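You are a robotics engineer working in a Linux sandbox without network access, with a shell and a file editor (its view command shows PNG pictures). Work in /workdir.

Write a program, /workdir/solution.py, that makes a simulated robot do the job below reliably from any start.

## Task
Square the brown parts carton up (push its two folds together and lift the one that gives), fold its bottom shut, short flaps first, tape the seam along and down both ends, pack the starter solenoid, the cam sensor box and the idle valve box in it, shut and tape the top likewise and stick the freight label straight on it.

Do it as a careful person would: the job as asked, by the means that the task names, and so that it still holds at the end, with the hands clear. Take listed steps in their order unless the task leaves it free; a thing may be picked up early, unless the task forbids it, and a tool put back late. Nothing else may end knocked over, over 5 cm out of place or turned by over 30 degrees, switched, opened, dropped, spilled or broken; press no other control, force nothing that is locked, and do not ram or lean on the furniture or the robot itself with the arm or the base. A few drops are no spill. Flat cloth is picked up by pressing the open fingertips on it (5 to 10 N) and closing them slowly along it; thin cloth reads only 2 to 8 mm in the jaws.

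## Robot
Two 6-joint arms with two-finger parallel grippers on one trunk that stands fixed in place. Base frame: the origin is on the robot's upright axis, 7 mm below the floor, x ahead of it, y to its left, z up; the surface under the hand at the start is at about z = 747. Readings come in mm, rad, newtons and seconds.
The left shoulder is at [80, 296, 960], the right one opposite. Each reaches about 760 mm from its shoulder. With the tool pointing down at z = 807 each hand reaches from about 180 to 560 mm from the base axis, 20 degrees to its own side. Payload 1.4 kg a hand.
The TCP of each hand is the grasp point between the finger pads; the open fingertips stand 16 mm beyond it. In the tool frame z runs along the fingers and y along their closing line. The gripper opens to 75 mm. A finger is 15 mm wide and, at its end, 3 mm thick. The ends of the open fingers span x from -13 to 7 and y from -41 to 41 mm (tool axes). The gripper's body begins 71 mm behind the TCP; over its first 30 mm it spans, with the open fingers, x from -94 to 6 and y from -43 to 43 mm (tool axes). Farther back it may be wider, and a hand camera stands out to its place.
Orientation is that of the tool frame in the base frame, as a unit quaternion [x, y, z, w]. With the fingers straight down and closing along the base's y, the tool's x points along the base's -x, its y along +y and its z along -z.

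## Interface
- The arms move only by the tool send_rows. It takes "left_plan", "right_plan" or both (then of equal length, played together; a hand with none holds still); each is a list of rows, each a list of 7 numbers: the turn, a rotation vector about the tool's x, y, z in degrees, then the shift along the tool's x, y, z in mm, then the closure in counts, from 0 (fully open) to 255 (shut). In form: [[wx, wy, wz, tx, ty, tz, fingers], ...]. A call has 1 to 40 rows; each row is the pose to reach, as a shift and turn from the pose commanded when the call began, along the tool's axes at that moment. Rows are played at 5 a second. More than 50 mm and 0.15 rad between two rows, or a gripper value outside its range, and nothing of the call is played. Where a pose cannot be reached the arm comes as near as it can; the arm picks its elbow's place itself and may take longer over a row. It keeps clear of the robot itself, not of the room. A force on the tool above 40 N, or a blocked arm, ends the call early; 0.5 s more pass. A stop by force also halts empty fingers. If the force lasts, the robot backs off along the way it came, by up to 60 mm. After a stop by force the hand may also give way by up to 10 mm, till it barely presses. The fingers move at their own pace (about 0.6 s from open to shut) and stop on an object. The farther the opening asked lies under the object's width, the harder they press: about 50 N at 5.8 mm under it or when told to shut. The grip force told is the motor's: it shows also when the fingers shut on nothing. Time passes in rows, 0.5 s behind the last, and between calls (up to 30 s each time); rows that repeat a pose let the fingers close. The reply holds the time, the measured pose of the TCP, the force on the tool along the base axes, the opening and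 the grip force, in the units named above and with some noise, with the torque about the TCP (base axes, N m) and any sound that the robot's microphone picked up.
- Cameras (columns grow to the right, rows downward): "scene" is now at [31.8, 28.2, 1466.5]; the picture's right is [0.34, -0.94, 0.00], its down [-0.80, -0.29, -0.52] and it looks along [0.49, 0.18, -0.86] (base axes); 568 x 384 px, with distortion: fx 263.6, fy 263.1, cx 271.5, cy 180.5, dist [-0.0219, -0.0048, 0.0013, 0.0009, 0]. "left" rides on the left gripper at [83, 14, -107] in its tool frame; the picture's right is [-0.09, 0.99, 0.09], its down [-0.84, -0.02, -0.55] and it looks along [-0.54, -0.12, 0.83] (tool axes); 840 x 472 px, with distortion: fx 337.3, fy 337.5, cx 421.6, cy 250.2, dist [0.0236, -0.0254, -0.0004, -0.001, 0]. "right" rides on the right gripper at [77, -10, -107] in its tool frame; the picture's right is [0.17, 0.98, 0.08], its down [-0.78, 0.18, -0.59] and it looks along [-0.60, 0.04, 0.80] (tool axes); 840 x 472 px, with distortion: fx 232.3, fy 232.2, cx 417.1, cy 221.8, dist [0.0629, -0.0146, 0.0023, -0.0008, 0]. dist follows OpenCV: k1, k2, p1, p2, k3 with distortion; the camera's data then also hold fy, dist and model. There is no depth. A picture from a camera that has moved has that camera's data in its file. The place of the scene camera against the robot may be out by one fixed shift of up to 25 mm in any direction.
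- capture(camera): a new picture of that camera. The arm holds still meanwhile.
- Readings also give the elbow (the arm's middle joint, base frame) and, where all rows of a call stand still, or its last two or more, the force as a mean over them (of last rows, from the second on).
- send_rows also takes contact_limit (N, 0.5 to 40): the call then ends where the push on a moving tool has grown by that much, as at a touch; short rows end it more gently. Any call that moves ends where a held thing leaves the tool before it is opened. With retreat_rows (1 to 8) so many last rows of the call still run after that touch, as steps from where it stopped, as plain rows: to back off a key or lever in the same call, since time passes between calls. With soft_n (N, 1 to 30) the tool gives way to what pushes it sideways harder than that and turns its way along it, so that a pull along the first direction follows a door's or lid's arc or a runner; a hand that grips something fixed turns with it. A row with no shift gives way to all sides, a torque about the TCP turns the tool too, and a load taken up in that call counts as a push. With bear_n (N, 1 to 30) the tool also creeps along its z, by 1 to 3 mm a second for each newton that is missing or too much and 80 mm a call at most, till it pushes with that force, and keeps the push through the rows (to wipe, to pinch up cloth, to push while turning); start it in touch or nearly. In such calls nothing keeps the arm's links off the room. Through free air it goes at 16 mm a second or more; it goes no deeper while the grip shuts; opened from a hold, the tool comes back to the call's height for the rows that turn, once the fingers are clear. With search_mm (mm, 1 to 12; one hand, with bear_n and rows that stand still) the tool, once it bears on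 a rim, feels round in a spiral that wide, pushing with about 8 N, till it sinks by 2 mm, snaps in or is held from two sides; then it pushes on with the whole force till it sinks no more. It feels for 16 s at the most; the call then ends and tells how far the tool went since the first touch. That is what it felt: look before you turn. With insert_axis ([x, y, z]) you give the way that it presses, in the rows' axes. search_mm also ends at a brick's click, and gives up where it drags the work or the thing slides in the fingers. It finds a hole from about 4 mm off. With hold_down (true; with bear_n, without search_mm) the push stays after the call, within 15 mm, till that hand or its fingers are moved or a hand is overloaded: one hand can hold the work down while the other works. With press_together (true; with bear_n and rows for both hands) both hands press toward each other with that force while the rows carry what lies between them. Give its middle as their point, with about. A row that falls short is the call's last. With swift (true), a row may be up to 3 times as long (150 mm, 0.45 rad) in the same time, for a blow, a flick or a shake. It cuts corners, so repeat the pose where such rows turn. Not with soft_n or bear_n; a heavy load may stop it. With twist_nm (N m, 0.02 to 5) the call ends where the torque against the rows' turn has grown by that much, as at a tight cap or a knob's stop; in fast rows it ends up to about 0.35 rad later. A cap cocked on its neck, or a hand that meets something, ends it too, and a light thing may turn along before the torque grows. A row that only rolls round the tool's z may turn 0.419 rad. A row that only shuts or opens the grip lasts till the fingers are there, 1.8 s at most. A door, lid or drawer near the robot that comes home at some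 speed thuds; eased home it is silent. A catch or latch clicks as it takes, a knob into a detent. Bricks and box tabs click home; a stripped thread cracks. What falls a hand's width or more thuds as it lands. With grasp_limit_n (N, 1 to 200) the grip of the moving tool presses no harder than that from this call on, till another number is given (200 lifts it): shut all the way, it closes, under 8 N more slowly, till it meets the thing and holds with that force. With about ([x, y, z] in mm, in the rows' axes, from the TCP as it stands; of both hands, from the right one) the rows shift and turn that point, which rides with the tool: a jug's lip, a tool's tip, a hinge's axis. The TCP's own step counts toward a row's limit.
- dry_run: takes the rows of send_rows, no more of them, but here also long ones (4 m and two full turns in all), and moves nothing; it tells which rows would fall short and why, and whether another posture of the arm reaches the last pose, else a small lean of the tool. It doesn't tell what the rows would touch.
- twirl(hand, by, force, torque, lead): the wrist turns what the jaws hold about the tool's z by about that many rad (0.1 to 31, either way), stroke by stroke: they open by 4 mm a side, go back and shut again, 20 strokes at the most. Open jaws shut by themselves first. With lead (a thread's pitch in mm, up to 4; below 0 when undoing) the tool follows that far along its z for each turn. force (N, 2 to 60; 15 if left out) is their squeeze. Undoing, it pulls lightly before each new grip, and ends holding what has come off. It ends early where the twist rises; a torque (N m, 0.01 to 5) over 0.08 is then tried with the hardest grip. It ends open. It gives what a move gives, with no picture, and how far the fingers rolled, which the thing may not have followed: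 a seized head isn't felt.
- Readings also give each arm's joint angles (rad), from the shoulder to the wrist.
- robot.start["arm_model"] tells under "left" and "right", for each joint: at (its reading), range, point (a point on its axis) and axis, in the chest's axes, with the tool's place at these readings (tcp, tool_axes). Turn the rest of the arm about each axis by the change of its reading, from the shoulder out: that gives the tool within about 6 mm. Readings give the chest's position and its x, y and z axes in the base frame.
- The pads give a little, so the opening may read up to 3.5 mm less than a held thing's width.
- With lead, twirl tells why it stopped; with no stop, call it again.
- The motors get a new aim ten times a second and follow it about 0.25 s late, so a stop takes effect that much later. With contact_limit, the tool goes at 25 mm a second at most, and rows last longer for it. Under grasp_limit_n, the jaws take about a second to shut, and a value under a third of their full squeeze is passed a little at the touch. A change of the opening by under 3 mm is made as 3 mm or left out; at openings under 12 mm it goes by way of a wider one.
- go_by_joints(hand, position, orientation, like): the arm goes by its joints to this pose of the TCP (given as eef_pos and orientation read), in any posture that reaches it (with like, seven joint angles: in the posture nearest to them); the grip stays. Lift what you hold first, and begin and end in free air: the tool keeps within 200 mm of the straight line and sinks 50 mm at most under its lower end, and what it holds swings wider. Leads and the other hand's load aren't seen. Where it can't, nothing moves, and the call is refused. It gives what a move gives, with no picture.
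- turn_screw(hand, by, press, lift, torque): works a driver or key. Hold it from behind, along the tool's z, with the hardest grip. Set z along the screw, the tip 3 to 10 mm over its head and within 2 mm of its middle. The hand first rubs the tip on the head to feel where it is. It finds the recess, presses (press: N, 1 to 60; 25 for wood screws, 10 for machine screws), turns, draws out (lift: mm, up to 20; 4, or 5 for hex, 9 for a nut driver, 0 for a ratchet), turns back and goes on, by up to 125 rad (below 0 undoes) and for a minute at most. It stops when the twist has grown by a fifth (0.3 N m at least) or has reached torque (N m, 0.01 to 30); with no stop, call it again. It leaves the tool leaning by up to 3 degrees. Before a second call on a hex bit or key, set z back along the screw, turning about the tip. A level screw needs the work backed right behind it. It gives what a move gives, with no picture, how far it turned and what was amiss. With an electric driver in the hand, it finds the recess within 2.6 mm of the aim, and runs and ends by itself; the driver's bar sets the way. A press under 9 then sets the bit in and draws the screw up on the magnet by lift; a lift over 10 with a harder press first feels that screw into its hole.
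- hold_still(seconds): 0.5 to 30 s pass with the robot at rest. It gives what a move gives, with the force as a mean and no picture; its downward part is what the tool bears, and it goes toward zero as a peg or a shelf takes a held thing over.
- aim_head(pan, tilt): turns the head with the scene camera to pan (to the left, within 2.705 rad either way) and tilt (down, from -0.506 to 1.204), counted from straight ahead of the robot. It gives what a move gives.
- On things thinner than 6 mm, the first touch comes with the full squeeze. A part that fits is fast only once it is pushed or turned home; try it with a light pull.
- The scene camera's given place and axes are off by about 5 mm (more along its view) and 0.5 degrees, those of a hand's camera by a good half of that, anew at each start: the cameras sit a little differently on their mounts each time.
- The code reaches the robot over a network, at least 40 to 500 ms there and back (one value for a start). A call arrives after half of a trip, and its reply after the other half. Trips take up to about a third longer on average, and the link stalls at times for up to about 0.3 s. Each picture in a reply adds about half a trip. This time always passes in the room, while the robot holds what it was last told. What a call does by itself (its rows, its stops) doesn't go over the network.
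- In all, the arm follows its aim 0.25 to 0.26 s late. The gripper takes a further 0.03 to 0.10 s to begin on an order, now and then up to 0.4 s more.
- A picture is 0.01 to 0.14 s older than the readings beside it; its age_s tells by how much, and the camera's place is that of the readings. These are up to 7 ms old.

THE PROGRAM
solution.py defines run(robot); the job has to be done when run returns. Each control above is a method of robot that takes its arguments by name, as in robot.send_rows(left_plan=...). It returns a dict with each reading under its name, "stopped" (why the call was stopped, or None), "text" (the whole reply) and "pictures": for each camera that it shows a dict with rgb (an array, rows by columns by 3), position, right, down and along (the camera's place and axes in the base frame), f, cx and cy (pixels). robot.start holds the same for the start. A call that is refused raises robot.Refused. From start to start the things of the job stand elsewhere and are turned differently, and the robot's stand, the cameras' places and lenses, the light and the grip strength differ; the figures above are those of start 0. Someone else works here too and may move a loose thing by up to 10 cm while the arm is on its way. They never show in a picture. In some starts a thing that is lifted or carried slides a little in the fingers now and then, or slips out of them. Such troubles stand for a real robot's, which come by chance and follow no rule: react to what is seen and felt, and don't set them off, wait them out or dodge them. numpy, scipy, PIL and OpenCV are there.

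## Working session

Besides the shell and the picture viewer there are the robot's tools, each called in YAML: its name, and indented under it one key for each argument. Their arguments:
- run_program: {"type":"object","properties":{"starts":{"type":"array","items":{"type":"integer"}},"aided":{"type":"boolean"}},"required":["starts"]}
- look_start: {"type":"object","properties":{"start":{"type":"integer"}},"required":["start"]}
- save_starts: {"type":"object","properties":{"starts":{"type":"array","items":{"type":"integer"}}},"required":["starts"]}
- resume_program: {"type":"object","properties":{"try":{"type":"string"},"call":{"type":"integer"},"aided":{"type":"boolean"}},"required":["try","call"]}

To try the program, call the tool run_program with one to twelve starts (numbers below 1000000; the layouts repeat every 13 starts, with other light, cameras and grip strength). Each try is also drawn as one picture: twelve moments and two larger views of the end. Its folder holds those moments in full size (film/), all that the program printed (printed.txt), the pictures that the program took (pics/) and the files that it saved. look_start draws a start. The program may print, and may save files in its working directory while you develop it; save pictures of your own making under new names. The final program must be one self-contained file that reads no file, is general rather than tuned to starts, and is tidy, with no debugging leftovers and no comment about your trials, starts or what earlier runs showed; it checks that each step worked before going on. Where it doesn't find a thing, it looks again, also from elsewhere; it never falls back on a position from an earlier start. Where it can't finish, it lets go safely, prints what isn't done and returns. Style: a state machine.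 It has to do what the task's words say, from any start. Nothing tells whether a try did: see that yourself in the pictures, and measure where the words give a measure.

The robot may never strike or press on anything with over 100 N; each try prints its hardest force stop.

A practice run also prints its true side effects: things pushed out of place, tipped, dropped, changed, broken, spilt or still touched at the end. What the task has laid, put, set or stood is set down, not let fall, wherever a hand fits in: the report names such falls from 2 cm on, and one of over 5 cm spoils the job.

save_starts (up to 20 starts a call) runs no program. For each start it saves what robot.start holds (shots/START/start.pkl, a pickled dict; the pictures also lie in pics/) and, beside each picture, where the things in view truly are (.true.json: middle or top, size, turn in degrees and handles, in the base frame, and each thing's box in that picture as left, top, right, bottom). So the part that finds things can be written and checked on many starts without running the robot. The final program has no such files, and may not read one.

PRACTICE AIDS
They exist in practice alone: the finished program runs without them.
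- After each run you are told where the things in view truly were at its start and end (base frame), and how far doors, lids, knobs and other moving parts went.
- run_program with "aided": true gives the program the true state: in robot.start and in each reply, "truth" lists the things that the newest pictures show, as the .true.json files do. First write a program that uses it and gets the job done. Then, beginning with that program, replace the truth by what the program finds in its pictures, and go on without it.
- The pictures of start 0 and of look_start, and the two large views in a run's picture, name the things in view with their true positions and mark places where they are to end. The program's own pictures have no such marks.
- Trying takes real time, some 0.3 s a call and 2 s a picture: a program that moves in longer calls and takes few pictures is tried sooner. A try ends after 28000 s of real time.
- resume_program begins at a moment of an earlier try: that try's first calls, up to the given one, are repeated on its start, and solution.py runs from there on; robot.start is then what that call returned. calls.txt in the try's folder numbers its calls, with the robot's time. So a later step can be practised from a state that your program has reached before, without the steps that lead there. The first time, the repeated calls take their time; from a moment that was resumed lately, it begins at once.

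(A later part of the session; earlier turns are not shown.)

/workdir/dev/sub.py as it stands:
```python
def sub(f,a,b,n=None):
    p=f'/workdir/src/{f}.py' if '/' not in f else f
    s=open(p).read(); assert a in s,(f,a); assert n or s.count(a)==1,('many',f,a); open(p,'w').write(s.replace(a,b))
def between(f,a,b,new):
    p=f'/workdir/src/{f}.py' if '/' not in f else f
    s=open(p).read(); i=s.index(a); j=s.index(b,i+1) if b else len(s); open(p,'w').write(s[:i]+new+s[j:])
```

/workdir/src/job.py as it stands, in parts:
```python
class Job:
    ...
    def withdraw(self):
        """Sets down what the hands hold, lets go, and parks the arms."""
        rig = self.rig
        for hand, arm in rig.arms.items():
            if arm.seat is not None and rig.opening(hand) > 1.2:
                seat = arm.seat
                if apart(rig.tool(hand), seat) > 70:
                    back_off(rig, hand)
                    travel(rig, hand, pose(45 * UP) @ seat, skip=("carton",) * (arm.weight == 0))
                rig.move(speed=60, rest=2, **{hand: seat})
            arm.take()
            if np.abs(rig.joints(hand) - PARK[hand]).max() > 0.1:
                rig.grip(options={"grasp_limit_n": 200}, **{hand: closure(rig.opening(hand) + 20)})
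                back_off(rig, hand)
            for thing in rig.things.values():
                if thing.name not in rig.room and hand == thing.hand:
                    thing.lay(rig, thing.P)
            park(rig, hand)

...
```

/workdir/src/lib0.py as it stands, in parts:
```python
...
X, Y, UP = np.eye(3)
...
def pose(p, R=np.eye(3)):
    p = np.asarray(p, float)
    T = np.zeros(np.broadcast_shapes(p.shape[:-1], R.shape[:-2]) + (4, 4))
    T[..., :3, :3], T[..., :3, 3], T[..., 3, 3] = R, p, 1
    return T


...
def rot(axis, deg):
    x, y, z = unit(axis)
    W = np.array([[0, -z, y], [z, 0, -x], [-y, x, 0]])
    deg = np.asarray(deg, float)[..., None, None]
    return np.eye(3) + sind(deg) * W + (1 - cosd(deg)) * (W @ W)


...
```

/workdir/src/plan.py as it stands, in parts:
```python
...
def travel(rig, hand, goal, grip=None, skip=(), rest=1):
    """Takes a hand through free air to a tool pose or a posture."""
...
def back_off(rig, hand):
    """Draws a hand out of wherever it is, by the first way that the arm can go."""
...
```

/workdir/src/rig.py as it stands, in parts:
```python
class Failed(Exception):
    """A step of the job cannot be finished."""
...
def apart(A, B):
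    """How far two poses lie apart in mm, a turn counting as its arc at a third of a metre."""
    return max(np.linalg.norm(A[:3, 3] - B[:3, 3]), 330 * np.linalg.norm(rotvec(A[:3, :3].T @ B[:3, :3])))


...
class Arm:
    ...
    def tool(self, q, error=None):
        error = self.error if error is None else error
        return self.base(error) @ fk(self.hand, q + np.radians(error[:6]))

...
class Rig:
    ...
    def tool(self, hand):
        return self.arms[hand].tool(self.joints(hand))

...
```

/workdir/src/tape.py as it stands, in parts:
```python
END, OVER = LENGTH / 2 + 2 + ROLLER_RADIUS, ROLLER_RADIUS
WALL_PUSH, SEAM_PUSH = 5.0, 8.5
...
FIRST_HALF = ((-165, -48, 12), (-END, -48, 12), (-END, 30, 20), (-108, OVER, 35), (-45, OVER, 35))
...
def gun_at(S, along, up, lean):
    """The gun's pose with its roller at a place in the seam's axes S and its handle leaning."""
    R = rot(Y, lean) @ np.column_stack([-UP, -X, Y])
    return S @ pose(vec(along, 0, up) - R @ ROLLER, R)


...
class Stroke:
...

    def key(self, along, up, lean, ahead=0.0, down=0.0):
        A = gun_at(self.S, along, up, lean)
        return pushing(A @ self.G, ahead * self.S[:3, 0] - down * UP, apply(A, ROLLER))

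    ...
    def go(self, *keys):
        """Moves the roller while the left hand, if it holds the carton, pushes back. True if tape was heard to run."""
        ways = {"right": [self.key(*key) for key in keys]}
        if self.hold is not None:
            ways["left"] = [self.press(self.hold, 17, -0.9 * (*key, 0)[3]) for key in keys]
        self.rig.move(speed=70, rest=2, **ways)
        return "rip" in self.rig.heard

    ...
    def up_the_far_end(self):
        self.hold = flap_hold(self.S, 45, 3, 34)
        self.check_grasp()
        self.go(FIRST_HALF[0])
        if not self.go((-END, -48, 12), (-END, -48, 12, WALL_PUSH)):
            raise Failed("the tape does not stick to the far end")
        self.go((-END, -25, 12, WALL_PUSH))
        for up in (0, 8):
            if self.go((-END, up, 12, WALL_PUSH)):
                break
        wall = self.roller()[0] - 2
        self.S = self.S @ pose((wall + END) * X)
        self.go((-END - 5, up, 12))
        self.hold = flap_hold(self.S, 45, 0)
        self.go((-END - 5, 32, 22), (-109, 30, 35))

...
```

```bash
cd /workdir && cat src/see.py src/find.py
```

```text
CORNERS = np.array([[x, y, z] for x in (-0.5, 0.5) for y in (-0.5, 0.5) for z in (-0.5, 0.5)])
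EDGE_POINTS = np.array([[a + s * (b - a), a + (s + 0.02) * (b - a)] for i, a in enumerate(CORNERS) for b in CORNERS[:i]
                        if np.abs(a - b).sum() == 1 for s in np.linspace(0.06, 0.92, 9)])


def tones(rgb):
    """The logarithms of red over green, of green over blue, and of the brightness."""
    logs = np.log(cv2.GaussianBlur(np.asarray(rgb, np.float32), (0, 0), 0.7) + 6)
    return np.dstack([logs[..., :2] - logs[..., 1:], logs.mean(-1)])


def against_bench(view, table, x, y, reach):
    """The picture's tones less those of the bench round x, y, which is the least warm of the wide surfaces there."""
    found = tones(view.rgb)
    near = pick(found, view.project(level_grid(x - reach, x + reach, y - reach, y + reach, table, reach / 25)), np.nan)
    near = near[~np.isnan(near[..., 0])]
    if len(near) < 50:
        return found - np.median(found, (0, 1))
    warmth = near[:, 0] + near[:, 1]
    return found - np.median(near[np.abs(warmth - np.percentile(warmth, 30)) < 0.15], 0)


def likeness(shades, colour):
    """A map that is 1 where the tones have that colour and falls to 0 at the bench's."""
    axis = np.asarray(colour) / np.sum(np.square(colour))
    along, aside = shades[..., :2] @ axis, shades[..., :2] @ vec(-axis[1], axis[0])
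    return (np.clip(along, 0, 1) * np.clip(2 - 3 * np.abs(aside) / np.maximum(along, 1), 0, 1)).astype(np.float32)


def darkness(shades):
    return np.clip(-1.7 * shades[..., 2] - 0.5, 0, 1)


def bareness(shades):
    return np.clip(2 - 10 * np.linalg.norm(shades[..., :2], axis=-1), 0, 1) * (1 - darkness(shades))


def silhouette(view, hulls, scale=1):
    mask = np.zeros((scale * view.h, scale * view.w), np.uint8)
    for points in hulls:
        px = view.project(points.reshape(-1, 3))
        px = px[px[:, 0] > -9e3]
        if len(px) > 2:
            cv2.fillConvexPoly(mask, cv2.convexHull(np.round(scale * (px + 0.5) - 0.5).astype(np.int32)), 1)
    return mask


def pick(image, px, border=0):
    px = px.astype(np.float32)
    return cv2.remap(image, px[..., 0], px[..., 1], cv2.INTER_LINEAR, borderValue=border)


def corners(boxes):
    return np.concatenate([apply(T, CORNERS * size) for T, size in boxes])


def box_edges(boxes):
    return [apply(T, EDGE_POINTS * size) for T, size in boxes]


def drum_edges(T, radius, length):
    """Edge points of a cylinder along the z axis of T."""
    def at(angle, s):
        return radius * cosd(angle), radius * sind(angle), s * length
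    rims = [[at(a, s), at(a + 3, s)] for a in range(0, 360, 15) for s in (-0.5, 0.5)]
    sides = [[at(a, s), at(a, s + 0.03)] for a in range(0, 360, 20) for s in np.linspace(-0.4, 0.4, 6)]
    return apply(T, np.array(rims + sides))


def outline_matches(view, likely, solids, reach):
    """For the edge points on the solids' outline: their numbers, normals and the nearest step in the map."""
    px = view.project(np.concatenate(solids))
    run = px[:, 1] - px[:, 0]
    length = np.linalg.norm(run, axis=1)
    px, normal = px[:, 0], run[:, ::-1] * [1, -1] / (length[:, None] + 1e-9)
    sides = pick(silhouette(view, solids, 3).astype(np.float32),
                 3 * (px[:, None] + normal[:, None] * [[-0.7], [0.7]] + 0.5) - 0.5, np.nan)
    normal *= np.sign(sides[:, :1] - sides[:, 1:])
    on = np.flatnonzero((np.abs(sides[:, 0] - sides[:, 1]) > 0.9) & (length > 0.08))
    if not len(on):
        return on, normal[on], px[on], 0
    steps = np.arange(-reach - 3, reach + 3.1, 0.25)
    profile = pick(likely, px[on, None] + normal[on, None] * steps[:, None], np.nan)
    seen = ~np.isnan(profile).any(1)
    taps = np.linspace(-3, 3, 25)
    taps = -taps * np.exp(-taps ** 2 / 3)
    fall = np.lib.stride_tricks.sliding_window_view(np.nan_to_num(profile), 25, 1) @ taps / taps[:12].sum()
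    best = np.argmax(fall * (1 - 0.3 * (steps[12:-12] / reach) ** 2), 1)
    good = seen & (fall.max(1) > 0.25) & (best > 0) & (best < fall.shape[1] - 1)
    return on[good], normal[on[good]], (px[on] + normal[on] * steps[12:-12][best, None])[good], int(seen.sum())


def fit_outline(maps, shape, x, spread, reaches=(12, 7, 4, 2.5)):
    """Fits shape(x), a list of convex solids, to maps of (view, likeness). Also gives the share of it that fits."""
    prior, share = np.array(x, float), 0.0
    for reach in reaches:
        found = [outline_matches(view, likely, shape(x), reach) for view, likely in maps]

        def residuals(x):
            points = np.concatenate(shape(x))[:, 0]
            return np.concatenate([((view.project(points[on]) - target) * normal).sum(1)
                                   for (view, _), (on, normal, target, _) in zip(maps, found)])

        if sum(len(f[0]) for f in found) < 8:
            return prior, 0.0
        x = refine(residuals, x, spread, 4, prior, reach / 4)
        share = np.sum(np.abs(residuals(x)) < 1.2) / sum(f[3] for f in found)
    return x, share


def patch(x, y, z, length, width, step=14.0):
    """Points that fill a level rectangle."""
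    return np.array([[x + u, y + v, z] for u in np.linspace(-length / 2, length / 2, 1 + round(length / step))
                     for v in np.linspace(-width / 2, width / 2, 1 + round(width / step))])


def rim(x, y, z, length, width, step=20.0):
    points = patch(x, y, z, length, width, step)
    return points[(np.abs(points[:, 0] - x) > length / 2 - 1) | (np.abs(points[:, 1] - y) > width / 2 - 1)]


def search(view, table, area, yaws, marks):
    """The best score that marks (a map, a weight, level points) collect in an area, and the x, y and yaw of it."""
    step, best = 4.0, (-1e9,)
    pad = 2 + int(max(np.linalg.norm(points[:, :2], axis=1).max() for _, _, points in marks) / step)
    grid = level_grid(*(np.array(area) + pad * step * vec(-1, 1, -1, 1)), table, step)
    layers = [weight / len(points) * cv2.GaussianBlur(view.sample(grid + points[0, 2] * UP, image), (0, 0), 0.8)
              for image, weight, points in marks]
    for yaw in yaws:
        total = sum(layer[pad - i:-pad - i, pad - j:-pad - j] for layer, (_, _, points) in zip(layers, marks)
                    for i, j, _ in np.round(points @ rot(UP, yaw).T / step).astype(int))
        _, value, _, (col, row) = cv2.minMaxLoc(total)
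        best = max(best, (value, *grid[pad + row, pad + col, :2], yaw))
    return best[0], vec(*best[1:])


def hidden_by_arms(rig, view, loads=True):
    """The pixels that the arms, and their loads, may cover."""
    mask, eye = np.zeros((view.h, view.w), np.uint8), view.T[:3, 3]
    ring = np.column_stack([cosd(np.arange(0, 360, 30)), sind(np.arange(0, 360, 30)), np.zeros(12)])
    for hand, arm in rig.arms.items():
        width = rig.opening(hand)
        balls = arm_balls(arm, rig.joints(hand), tool_balls(arm, width) if loads else hand_balls(width))
        away = np.linalg.norm(balls[:, :3] - eye, axis=1)
        mask |= silhouette(view, [b[:3] + (b[3] + 3 + d / 100) * ring @ frame(b[:3] - eye, view.T[:3, 1]).T
                                  for b, d in zip(balls, away) if d > b[3] + 75])
    return mask > 0
BROWN, RED, BLUE, YELLOW, BRASS = (0.2, 0.3), (0.5, 0.03), (-0.22, -0.27), (0.17, 0.65), (0.08, 0.25)
ROLLER, ROLLER_RADIUS = vec(149, -51, 0), 12.5
LABEL, FEEDER, OVERHANG = vec(114, 76, 0.4), vec(118, 120, 75), 24.0


class Thing:
    """Something on the bench: its pose P, `level` above the bench, and its scale against the nominal size.

    Each kind tells its colour, its solids of that colour, the marks that find it and the boxes that it fills."""
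    area, yaws, least, stretch, overhang = (190, 760, -300, 520), range(0, 360, 10), 0.8, 1e-3, 400
    hand, middle = "left", np.zeros(3)

    def __init__(self, name, colour, level):
        self.name, self.colour, self.level = name, colour, level
        self.P, self.scale, self.plainness = None, 1.0, 1.0

    def paint(self, shades):
        return likeness(shades, self.colour)

    def shape(self, P, scale):
        return [apply(P, scale * solid) for solid in self.solids]

    def map_in(self, rig, view):
        shades = against_bench(view, rig.table, *self.P[:2, 3], 170)
        return view, np.where(hidden_by_arms(rig, view), np.nan, self.paint(shades)).astype(np.float32)

    def presence(self, view, likely):
        """How much of the thing's place shows its colour; NaN if the place is hidden."""
        inside = likely[silhouette(view, self.shape(self.P, self.scale)) > 0]
        return np.nanmean(inside) if np.isfinite(inside).sum() > 0.3 * len(inside) else np.nan

    def locate(self, rig, view, shades, hidden):
        """Looks for the thing all over the bench, but not at the hidden pixels. False if it is not there."""
        own = np.where(hidden | off_bench(rig, view, self.overhang), 0, self.paint(shades)).astype(np.float32)
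        dark, bare = (np.where(hidden, blank, image).astype(np.float32)
                      for image, blank in ((darkness(shades), 0), (bareness(shades), 0.6)))
        score, (x, y, yaw) = search(view, rig.table, self.area, self.yaws, self.marks(own, dark, bare))
        if score < self.least:
            return False
        self.P = pose([x, y, rig.table + self.scale * self.level], rot(UP, yaw))
        own[hidden] = np.nan
        self.fit(rig, [(view, own)], 0.3, (5, 3, 2))
        self.plainness = self.presence(view, own)
        self.lay(rig, self.P)
        return True

    def lay(self, rig, P):
        self.P, rig.things[self.name], rig.room[self.name] = P, self, self.boxes(P)

    def hold(self, rig, hand, G):
        """Notes that a hand has taken the thing off the bench, with the tool at G in the thing's axes."""
        rig.room.pop(self.name, None)
        rig.arms[hand].take(moved(inv(G), self.balls()), self.weight, apply(inv(G), self.middle), self.P @ G)

    def confirm(self, rig, camera):
        """Takes a last look before the thing is gripped, and corrects its pose by that."""
        found = self.map_in(rig, rig.look(camera))
        self.fit(rig, [found], 0.55, (5, 3, 2) if camera == "scene" else (16, 9, 5, 2.5))
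        self.lay(rig, self.P)
        if self.presence(*found) < 0.6 * self.plainness:
            raise Failed(f"the {self.name} is no longer where it was")

    def fit(self, rig, maps, least, reaches):
        """Sets the thing where the maps show its outline, if at least that share of the outline fits."""
        def placed(x):
            scale = 1 + x[3]
            return pose([*(self.P[:2, 3] + x[:2]), rig.table + scale * self.level], rot(UP, x[2]) @ self.P[:3, :3]), scale

        fits = [fit_outline(maps, lambda x: self.shape(*placed(x)), vec(0, 0, yaw, 0), (10, 10, 12, self.stretch), reaches)
                for yaw in self.turns]
        x, share = max(fits, key=lambda fit: fit[1], default=(None, 0))
        if share >= least:
            self.P, self.scale = placed(x)
        return share >= least


class Part(Thing):
    """A thing to pack, with the squeeze that it takes, about what it weighs and how deep it is gripped."""
    stretch, turns, overhang = 0.04, (0, -25, 25, 55, 90, -55), 60

    def __init__(self, name, colour, size, squeeze, weight, bite):
        super().__init__(name, colour, size[2] / 2)
        self.nominal, self.squeeze, self.weight, self.bite = vec(*size), squeeze, weight, bite
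        self.solids = box_edges([(np.eye(4), self.nominal)])

    @property
    def size(self):
        return self.scale * self.nominal

    def marks(self, own, dark, bare):
        length, width, height = self.nominal
        around = rim(0, 0, height / 2, length + 50, width + 50)
        return [(own, 1, patch(0, 0, height / 2, length - 10, width - 10)), (own, -0.5, around), (bare, 0.5, around)]

    def boxes(self, P):
        return [(P, self.size)]

    def balls(self):
        return outline_balls(self.boxes(np.eye(4)), 0.0)

    def grasp(self, along, tilt, lean=0.0):
        place = np.multiply.outer(along, X) + (self.size[2] / 2 - self.bite) * UP
        return pose(place, rot(X, lean) @ rot(Y, tilt) @ frame(-UP, -Y))


class Solenoid(Part):
    """A brass can with a black cap."""
    turns, least, overhang = (0, -18, 18), 1.2, -5

    def __init__(self):
        super().__init__("starter solenoid", BRASS, (98, 46, 46), 30, 4.5, 18)
        self.solids = [drum_edges(turn(Y, 90), 22, 50)]

    def marks(self, own, dark, bare):
        around = rim(0, 0, 23, 130, 84)
        return [(own, 1, patch(0, 0, 23, 40, 36, 10)), (dark, 0.4, patch(33, 0, 23, 0, 30, 8)),
                (dark, 0.15, patch(-32, 0, 23, 0, 44, 11)), (own, -0.3, around), (bare, 0.6, around)]


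class Gun(Thing):
    """The tape gun on its side, x pointing from its handle to its roller."""
    area, yaws, turns, least = (130, 730, -680, -260), range(-120, 121, 5), (0,), 0.6
    hand, weight, middle = "right", 4.4, vec(22, -5, -3)

    @staticmethod
    def balls():
        return np.array([[x, -16, 0, 17] for x in range(-135, -20, 22)]
                        + [[43.5 + 30 * cosd(a), 10.5 + 30 * sind(a), 0, 28] for a in range(0, 360, 45)]
                        + [[105, -30, 0, 22], [*ROLLER, ROLLER_RADIUS]], float)

    def __init__(self):
        super().__init__("gun", RED, 29.0)
        self.solids = [drum_edges(pose([43.5, 10.5, 26]), 36.7, 0.1), *box_edges([(pose([-81, -16, 0]), (133, 22, 28))])]

    def marks(self, own, dark, bare):
        return [(own, 0.8, patch(43.5, 10.5, 55, 50, 50, 12)), (own, -0.4, rim(43.5, 10.5, 55, 88, 88)),
                (own, 0.6, patch(-75, -16, 37, 110, 0, 10)), (own, -0.3, rim(-95, -16, 33, 140, 70))]

    def boxes(self, P):
        return [(P @ pose([-82, -16, 0]), (134, 24, 40)), (P @ pose([43.5, 10.5, -2]), (109, 109, 54)),
                (P @ pose([125, -35, -2]), (74, 58, 54))]


class Feeder(Thing):
    """The dark feeder; P is the middle of the white label on it, x pointing away from the label's free end."""
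    area, yaws, turns, least = (350, 860, -200, 520), range(-70, 71, 5), (0,), 0.3

    def __init__(self):
        super().__init__("feeder", None, FEEDER[2] + 1)
        self.solids = box_edges([(np.eye(4), LABEL)])

    def paint(self, shades):
        return np.clip(1.4 * shades[..., 2] + 0.2, 0, 1)

    def marks(self, own, dark, bare):
        margin = np.vstack([patch(30, 50, 75, 90, 0), patch(30, -50, 75, 90, 0), patch(71, 0, 75, 0, 70)])
        return [(own * bare, 1, patch(0, 0, 76, 104, 64)), (own, -1, margin)]

    def boxes(self, P):
        return [(P @ pose([OVERHANG + (FEEDER[0] - LABEL[0]) / 2, 0, -1 - FEEDER[2] / 2]), FEEDER)]


class Leaflet(Thing):
    """The leaning board, known by its rows of brown drawings; P is the middle of its front foot."""
    area, yaws, turns, least = (450, 900, -600, 120), range(-51, 40, 3), (), 0.25

    def __init__(self):
        super().__init__("leaflet", None, 0.0)
        self.solids = box_edges(self.boxes(np.eye(4)))

    def paint(self, shades):
        return np.clip(shades @ vec(0.7, 0.7, -0.7), 0, 1.5).astype(np.float32)

    def marks(self, own, dark, bare):
        marks = []
        for z, drawings, gaps in ((52, (-125, -68, 85, 125), (-165, -28, 45, 168)), (136, (-45, 52, 150), (-143, 2, 104, 192)),
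                                  (211, (-143, -45, 52, 150), (-93, 3, 102))):
            marks += [(own, sign / 3, np.array([[0.36 * z, y, z] for y in ys])) for sign, ys in ((1, drawings), (-1, gaps))]
        return marks + [(own, 0.2, patch(4, 0, 10, 0, 380, 40)), (own, -0.2, patch(-10, 0, 0, 0, 380, 40))]

    def boxes(self, P):
        return [(P @ turn(Y, 20) @ pose([20, 0, 141]), (40, 420, 282))]


def new_parts():
    """The parts, in the order in which they are packed."""
    return [Solenoid(), Part("cam sensor box", BLUE, (100, 45, 40), 12, 1.2, 11),
            Part("idle valve box", YELLOW, (75, 55, 50), 12, 1.5, 9)]


def on_bench(rig, x, y):
    """How far a point lies inside the bench's outline."""
    return cv2.pointPolygonTest(rig.outline, (float(x), float(y)), True)


def off_bench(rig, view, margin):
    corners = rig.outline[:, 0]
    corners = corners + margin * np.sign(corners - corners.mean(0))
    rim_points = np.concatenate([np.linspace(a, b, 12) for a, b in zip(corners, np.roll(corners, 1, 0))])
    return silhouette(view, [np.column_stack([rim_points, np.full(len(rim_points), rig.table)])]) == 0


def covered(rig, view, names):
    """The pixels behind the things of those names."""
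    return silhouette(view, [apply(T, CORNERS * np.add(size, 6)) for name in names for T, size in rig.room.get(name, ())]) > 0


def survey(rig):
    """A picture of the whole bench, its tones, and the pixels that the arms hide."""
    view = rig.look()
    return view, against_bench(view, rig.table, 500, -100, 300), hidden_by_arms(rig, view)


def seek(rig, thing, view, shades, arms):
    others = [name for name in (*rig.things, "carton") if name != thing.name]
    return thing.locate(rig, view, shades, arms | covered(rig, view, others))


def seek_all_over(rig, thing):
    """Looks for a thing with the head, and then from above with the hands' cameras."""
    if seek(rig, thing, *survey(rig)):
        return True
    hand = thing.hand
    for q in SURVEY[::2]:
        travel(rig, hand, q - vec(0, 0.2, 0, 0, 0, 0), rest=3)
        view = rig.look(hand)
        found = seek(rig, thing, view, against_bench(view, rig.table, 450, 250 * SIDE[hand], 250), hidden_by_arms(rig, view))
        if found:
            break
    park(rig)
    return found


def card_map(rig, view, shades, arms):
    return view, np.where(arms | covered(rig, view, rig.things), np.nan, likeness(shades, BROWN)).astype(np.float32)


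def fit_carton(found, carton):
    """The carton as the map shows it, and the share of its outline that fits."""
    flaps = np.r_[carton.bottom, carton.top]
    skew = 0 if carton.square < 5 or carton.bottom.min() > 80 else 8 if carton.bottom.max() < 15 else 3
    spread = np.r_[25, 25, 8, skew, 5 * ((flaps > 15) & (flaps < 80))]
    free = spread > 0

    def changed(x):
        d = np.zeros(12)
        d[free] = x
        rise = WIDTH / 2 * abs(carton.K[2, 1]) * (sind(carton.square + d[3]) - sind(carton.square))
        return Carton(pose(rise * UP) @ carton.shifted(*d[:3]), carton.square + d[3], carton.bottom + d[4:8], carton.top + d[8:])

    x, share = fit_outline([found], lambda x: box_edges(changed(x).boxes()), np.zeros(free.sum()), spread[free])
    return changed(x), share


def search_carton(rig, found, carton, reach, swing):
    """The carton shifted and turned to where most of it is card-coloured."""
    (x, y, z), (view, likely) = carton.K[:3, 3], found
    boxes = carton.boxes(pose([0, 0, z - rig.table], carton.K[:3, :3]))
    points = outline_balls([(T, 0.9 * np.array(size)) for T, size in boxes])[::2, :3]
    points[:, 2] = 12 * np.round(points[:, 2] / 12)
    marks = [(np.nan_to_num(likely, nan=0.3), np.mean(points[:, 2] == level), points[points[:, 2] == level])
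             for level in np.unique(points[:, 2])]
    _, place = search(view, rig.table, (x - reach, x + reach, y - reach, y + reach), range(-swing, swing + 1, 4), marks)
    return carton.at(carton.shifted(*(place - [x, y, 0])))


def find_flat_carton(rig, view, shades, arms):
    """The flat carton, searched for on the bench before the robot, its bottom flaps toward the robot."""
    found = card_map(rig, view, shades, arms)
    carton = search_carton(rig, found, opened(rig, (450, -80, -90), 2), 240, 60)
    for _ in range(2):
        carton, share = fit_carton(found, carton)
    if share < 0.5:
        raise Failed("the flat carton is nowhere to be seen")
    carton.become(rig, carton)
    rig.card_seen = found[1]
    return carton


def relook(rig, carton, *others):
    """Parks the arms and brings the carton and the things up to date. Of other shapes that the carton may have,
    the one that fits best is taken; gives its number, 0 for the expected one."""
    park(rig)
    view, shades, arms = sight = survey(rig)
    found = card_map(rig, *sight)
    fits = [fit_carton(found, shape) for shape in (carton, *others)]
    if max(share for _, share in fits) < 0.7:
        wide = [fit_carton(found, search_carton(rig, found, shape, 200, 48)) for shape in (carton, *others)]
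        fits = [max(pair, key=lambda fit: fit[1]) for pair in zip(fits, wide)]
    fits = [fit_carton(found, shape) for shape, _ in fits]
    best = int(np.argmax([share + 0.05 * (k == 0) for k, (_, share) in enumerate(fits)]))
    if fits[best][1] < 0.5:
        raise Failed("the carton does not look as it should")
    carton.become(rig, fits[best][0])
    rig.card_seen = found[1]
    for thing in list(rig.things.values()):
        likely = np.where(arms | covered(rig, view, ["carton"]), np.nan, thing.paint(shades))
        if thing.turns and thing.presence(view, likely) < 0.75 * thing.plainness:
            seek(rig, thing, *sight)
    return best


def reach_for_carton(rig, hand, T, grip):
    """Takes a hand to a pose by the carton, and makes sure that the carton has stayed where it was meanwhile."""
    travel(rig, hand, T, grip, rest=0)
    view, likely = card_map(rig, *survey(rig))
    near = cv2.dilate(covered(rig, view, ["carton"]).astype(np.uint8), np.ones((41, 41))) > 0
    fresh = (likely > 0.75) & (rig.card_seen < 0.25) & near & ~covered(rig, view, ["carton"])
    if cv2.erode(fresh.astype(np.uint8), np.ones((3, 3))).sum() > 40:
        raise Failed("the carton is no longer where it was")
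```

```bash
cd /workdir && cat > /tmp/e.py <<'EOF'
exec(open('/workdir/dev/sub.py').read())
sub('tape','''    def key(self, along, up, lean, ahead=0.0, down=0.0):
        A = gun_at(self.S, along, up, lean)
''','''    def key(self, along, up, lean, ahead=0.0, down=0.0, yaw=0.0):
        A = gun_at(self.S @ pose(along * X, rot(UP, yaw)), 0, up, lean)
''')
sub('tape','''        self.go(FIRST_HALF[0])
        if not self.go((-END, -48, 12), (-END, -48, 12, WALL_PUSH)):
            raise Failed("the tape does not stick to the far end")
''','''        self.go(FIRST_HALF[0])
        if not (self.go(FIRST_HALF[1], (*FIRST_HALF[1], WALL_PUSH))
                or any(self.go((-END, -45, 12, WALL_PUSH + 1, 0, yaw)) for yaw in (3.5, -3.5, 7, -7))):
            self.go(*FIRST_HALF[1::-1])
            raise Failed("the tape does not stick to the far end")
''')
sub('job','''                if apart(rig.tool(hand), seat) > 70:
                    back_off(rig, hand)
                    travel(''','''                if apart(rig.tool(hand), seat) > 70:
                    travel(''')
EOF
python3 /tmp/e.py && ./mk TRIES=3 UNTIL=done && cat src/model.py | head -120
```

```text
FINGER_BALLS = np.array([[-1, 1, 12, 4], [2, 2, 2, 5], [-10, 2, 2, 5], [-20, 3, -8, 5], [0, 4, -14, 7], [-16, 5, -20, 7],
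                         [-32, 5, -22, 6], [-2, 8, -35, 9], [-25, 8, -37, 10], [-48, 8, -39, 9], [-5, 12, -54, 12],
                         [-35, 12, -55, 12], [-62, 12, -56, 12], [-88, 12, -59, 10]], float)
BODY_BALLS = np.array([[x, y, -76, 17] for x in (-10, -44, -78) for y in (-35, 0, 35)]
                      + [[-44, 0, z, 30] for z in (-105, -140, -175)]
                      + [[x, 0, -126, 9] for x in (0, 20, 40, 60)] + [[86, 0, -122, 24]], float)
LENGTH, WIDTH, HEIGHT, FLAP, CARD = 230.0, 160.0, 101.0, 80.0, 3.5


def hand_balls(width):
    """Balls (x, y, z, radius in the tool's axes) that fill out a hand opened to `width`."""
    finger = FINGER_BALLS + [0, width / 2, 0, 0]
    return np.vstack([finger, finger * [1, -1, 1, 1], BODY_BALLS])


def moved(T, balls):
    centres = balls[:, :3] @ np.swapaxes(T[..., :3, :3], -1, -2) + T[..., None, :3, 3]
    return np.concatenate([centres, np.broadcast_to(balls[:, 3:], centres.shape[:-1] + (1,))], -1)


def arm_balls(arm, q, tool_balls):
    """Balls round an arm and its hand, in the base frame, for one posture or many."""
    shoulder, elbow, pitch, wrist, axis, T = links(arm.hand, q + np.radians(arm.error[:6]))
    centres = [elbow + s * (pitch - elbow) for s in np.linspace(0, 1, 6)]
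    centres += [(shoulder + elbow) / 2, wrist + 62 * axis]
    base = arm.base(arm.error)
    centres = apply(base, np.stack(centres, -2))
    radii = np.broadcast_to(vec(60, 65, 58, 50, 42, 42, 48, 40)[:, None], centres.shape[:-1] + (1,))
    return np.concatenate([np.concatenate([centres, radii], -1), moved(base @ T, tool_balls)], -2)


def box_gap(balls, boxes):
    """The least distance between each set of balls and a list of boxes (pose, size)."""
    gap = np.full(balls.shape[:-2], 1e3)
    for T, size in boxes:
        d = np.abs(apply(inv(T), balls[..., :3])) - np.asarray(size) / 2
        d = np.sqrt((np.maximum(d, 0) ** 2).sum(-1)) + np.minimum(d.max(-1), 0)
        gap = np.minimum(gap, (d - balls[..., 3]).min(-1))
    return gap


def ball_gap(balls, others):
    a, b = balls[..., :3], others[..., :3]
    squares = (a * a).sum(-1)[..., None] + (b * b).sum(-1)[..., None, :] - 2 * a @ np.swapaxes(b, -1, -2)
    return (np.sqrt(np.maximum(squares, 0)) - balls[..., 3:] - others[..., None, :, 3]).min((-1, -2))


def wall(K, side, square=90.0):
    """A wall's middle, x pointing out of it. Sides 0 to 3: right end, back, left end, front."""
    across = WIDTH / 2 * vec(cosd(square), sind(square), 0)
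    place = (LENGTH / 2 * X, across + 2 * Y, -LENGTH / 2 * X, -across - 2 * Y)[side]
    return K @ pose(place, rot(UP, 90 * side + (0 if side % 2 else square - 90)))


def hinge(K, side, end=1, square=90.0):
    """A flap's hinge: x points out of the wall, z along the unfolded flap."""
    return wall(K, side, square) @ turn(X, 90 - 90 * end) @ pose([0, 0, HEIGHT / 2 - (0 if side % 2 else CARD)])


def carton_boxes(K, upper=(0, 0, 0, 0), lower=(0, 0, 0, 0), square=90.0):
    """The walls and flaps of the carton about its middle K (x along the seam), the flaps folded by those angles."""
    boxes = [(wall(K, side, square), (CARD, (WIDTH, LENGTH)[side % 2], HEIGHT)) for side in range(4)]
    return boxes + [(hinge(K, side, end, square) @ turn(Y, -angles[side]) @ pose([0, 0, FLAP / 2]),
                     (CARD, (WIDTH, LENGTH)[side % 2] - 6, FLAP))
                    for end, angles in ((1, upper), (-1, lower)) for side in range(4) if angles[side] is not None]


def lying(table, x, y, yaw, square):
    """The middle of a carton that lies on its front wall, whose middle is at x, y, the bottom toward the robot."""
    return (pose([x, y, table + CARD / 2], rot(UP, yaw) @ rot(X, 90))
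            @ pose([WIDTH / 2 * cosd(square), WIDTH / 2 * sind(square) + 2, 0]))


class Carton:
    """The carton's middle K, the angle between its walls, and how far its bottom and top flaps are folded."""

    def __init__(self, K, square=90.0, bottom=(0, 0, 0, 0), top=(0, 0, 0, 0)):
        self.K, self.square, self.bottom, self.top = K, square, np.array(bottom, float), np.array(top, float)

    def boxes(self, K=None):
        return carton_boxes(self.K if K is None else K, self.bottom, self.top, self.square)

    def shifted(self, x, y, yaw):
        return pose(self.K[:3, 3] + [x, y, 0], rot(UP, yaw) @ self.K[:3, :3])

    def placed(self, x, y, yaw):
        """Its pose at x, y, turned the short way till its seam runs along yaw."""
        return self.shifted(x - self.K[0, 3], y - self.K[1, 3], wrap(yaw - heading(self.K[:3, 0]), 180))

    def at(self, K):
        return Carton(K, self.square, self.bottom, self.top)

    def become(self, rig, other):
        vars(self).update(vars(other))
        rig.room["carton"] = self.boxes()

    def flaps(self, end):
        return self.bottom if end > 0 else self.top

    def folded(self, end, side, angle):
        other = self.at(self.K)
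        other.flaps(end)[side] = angle
        return other


def outline_balls(boxes, radius=4.0):
    points = np.concatenate(box_edges(boxes))[::4, 0]
    return np.column_stack([points, np.full(len(points), radius)])
```

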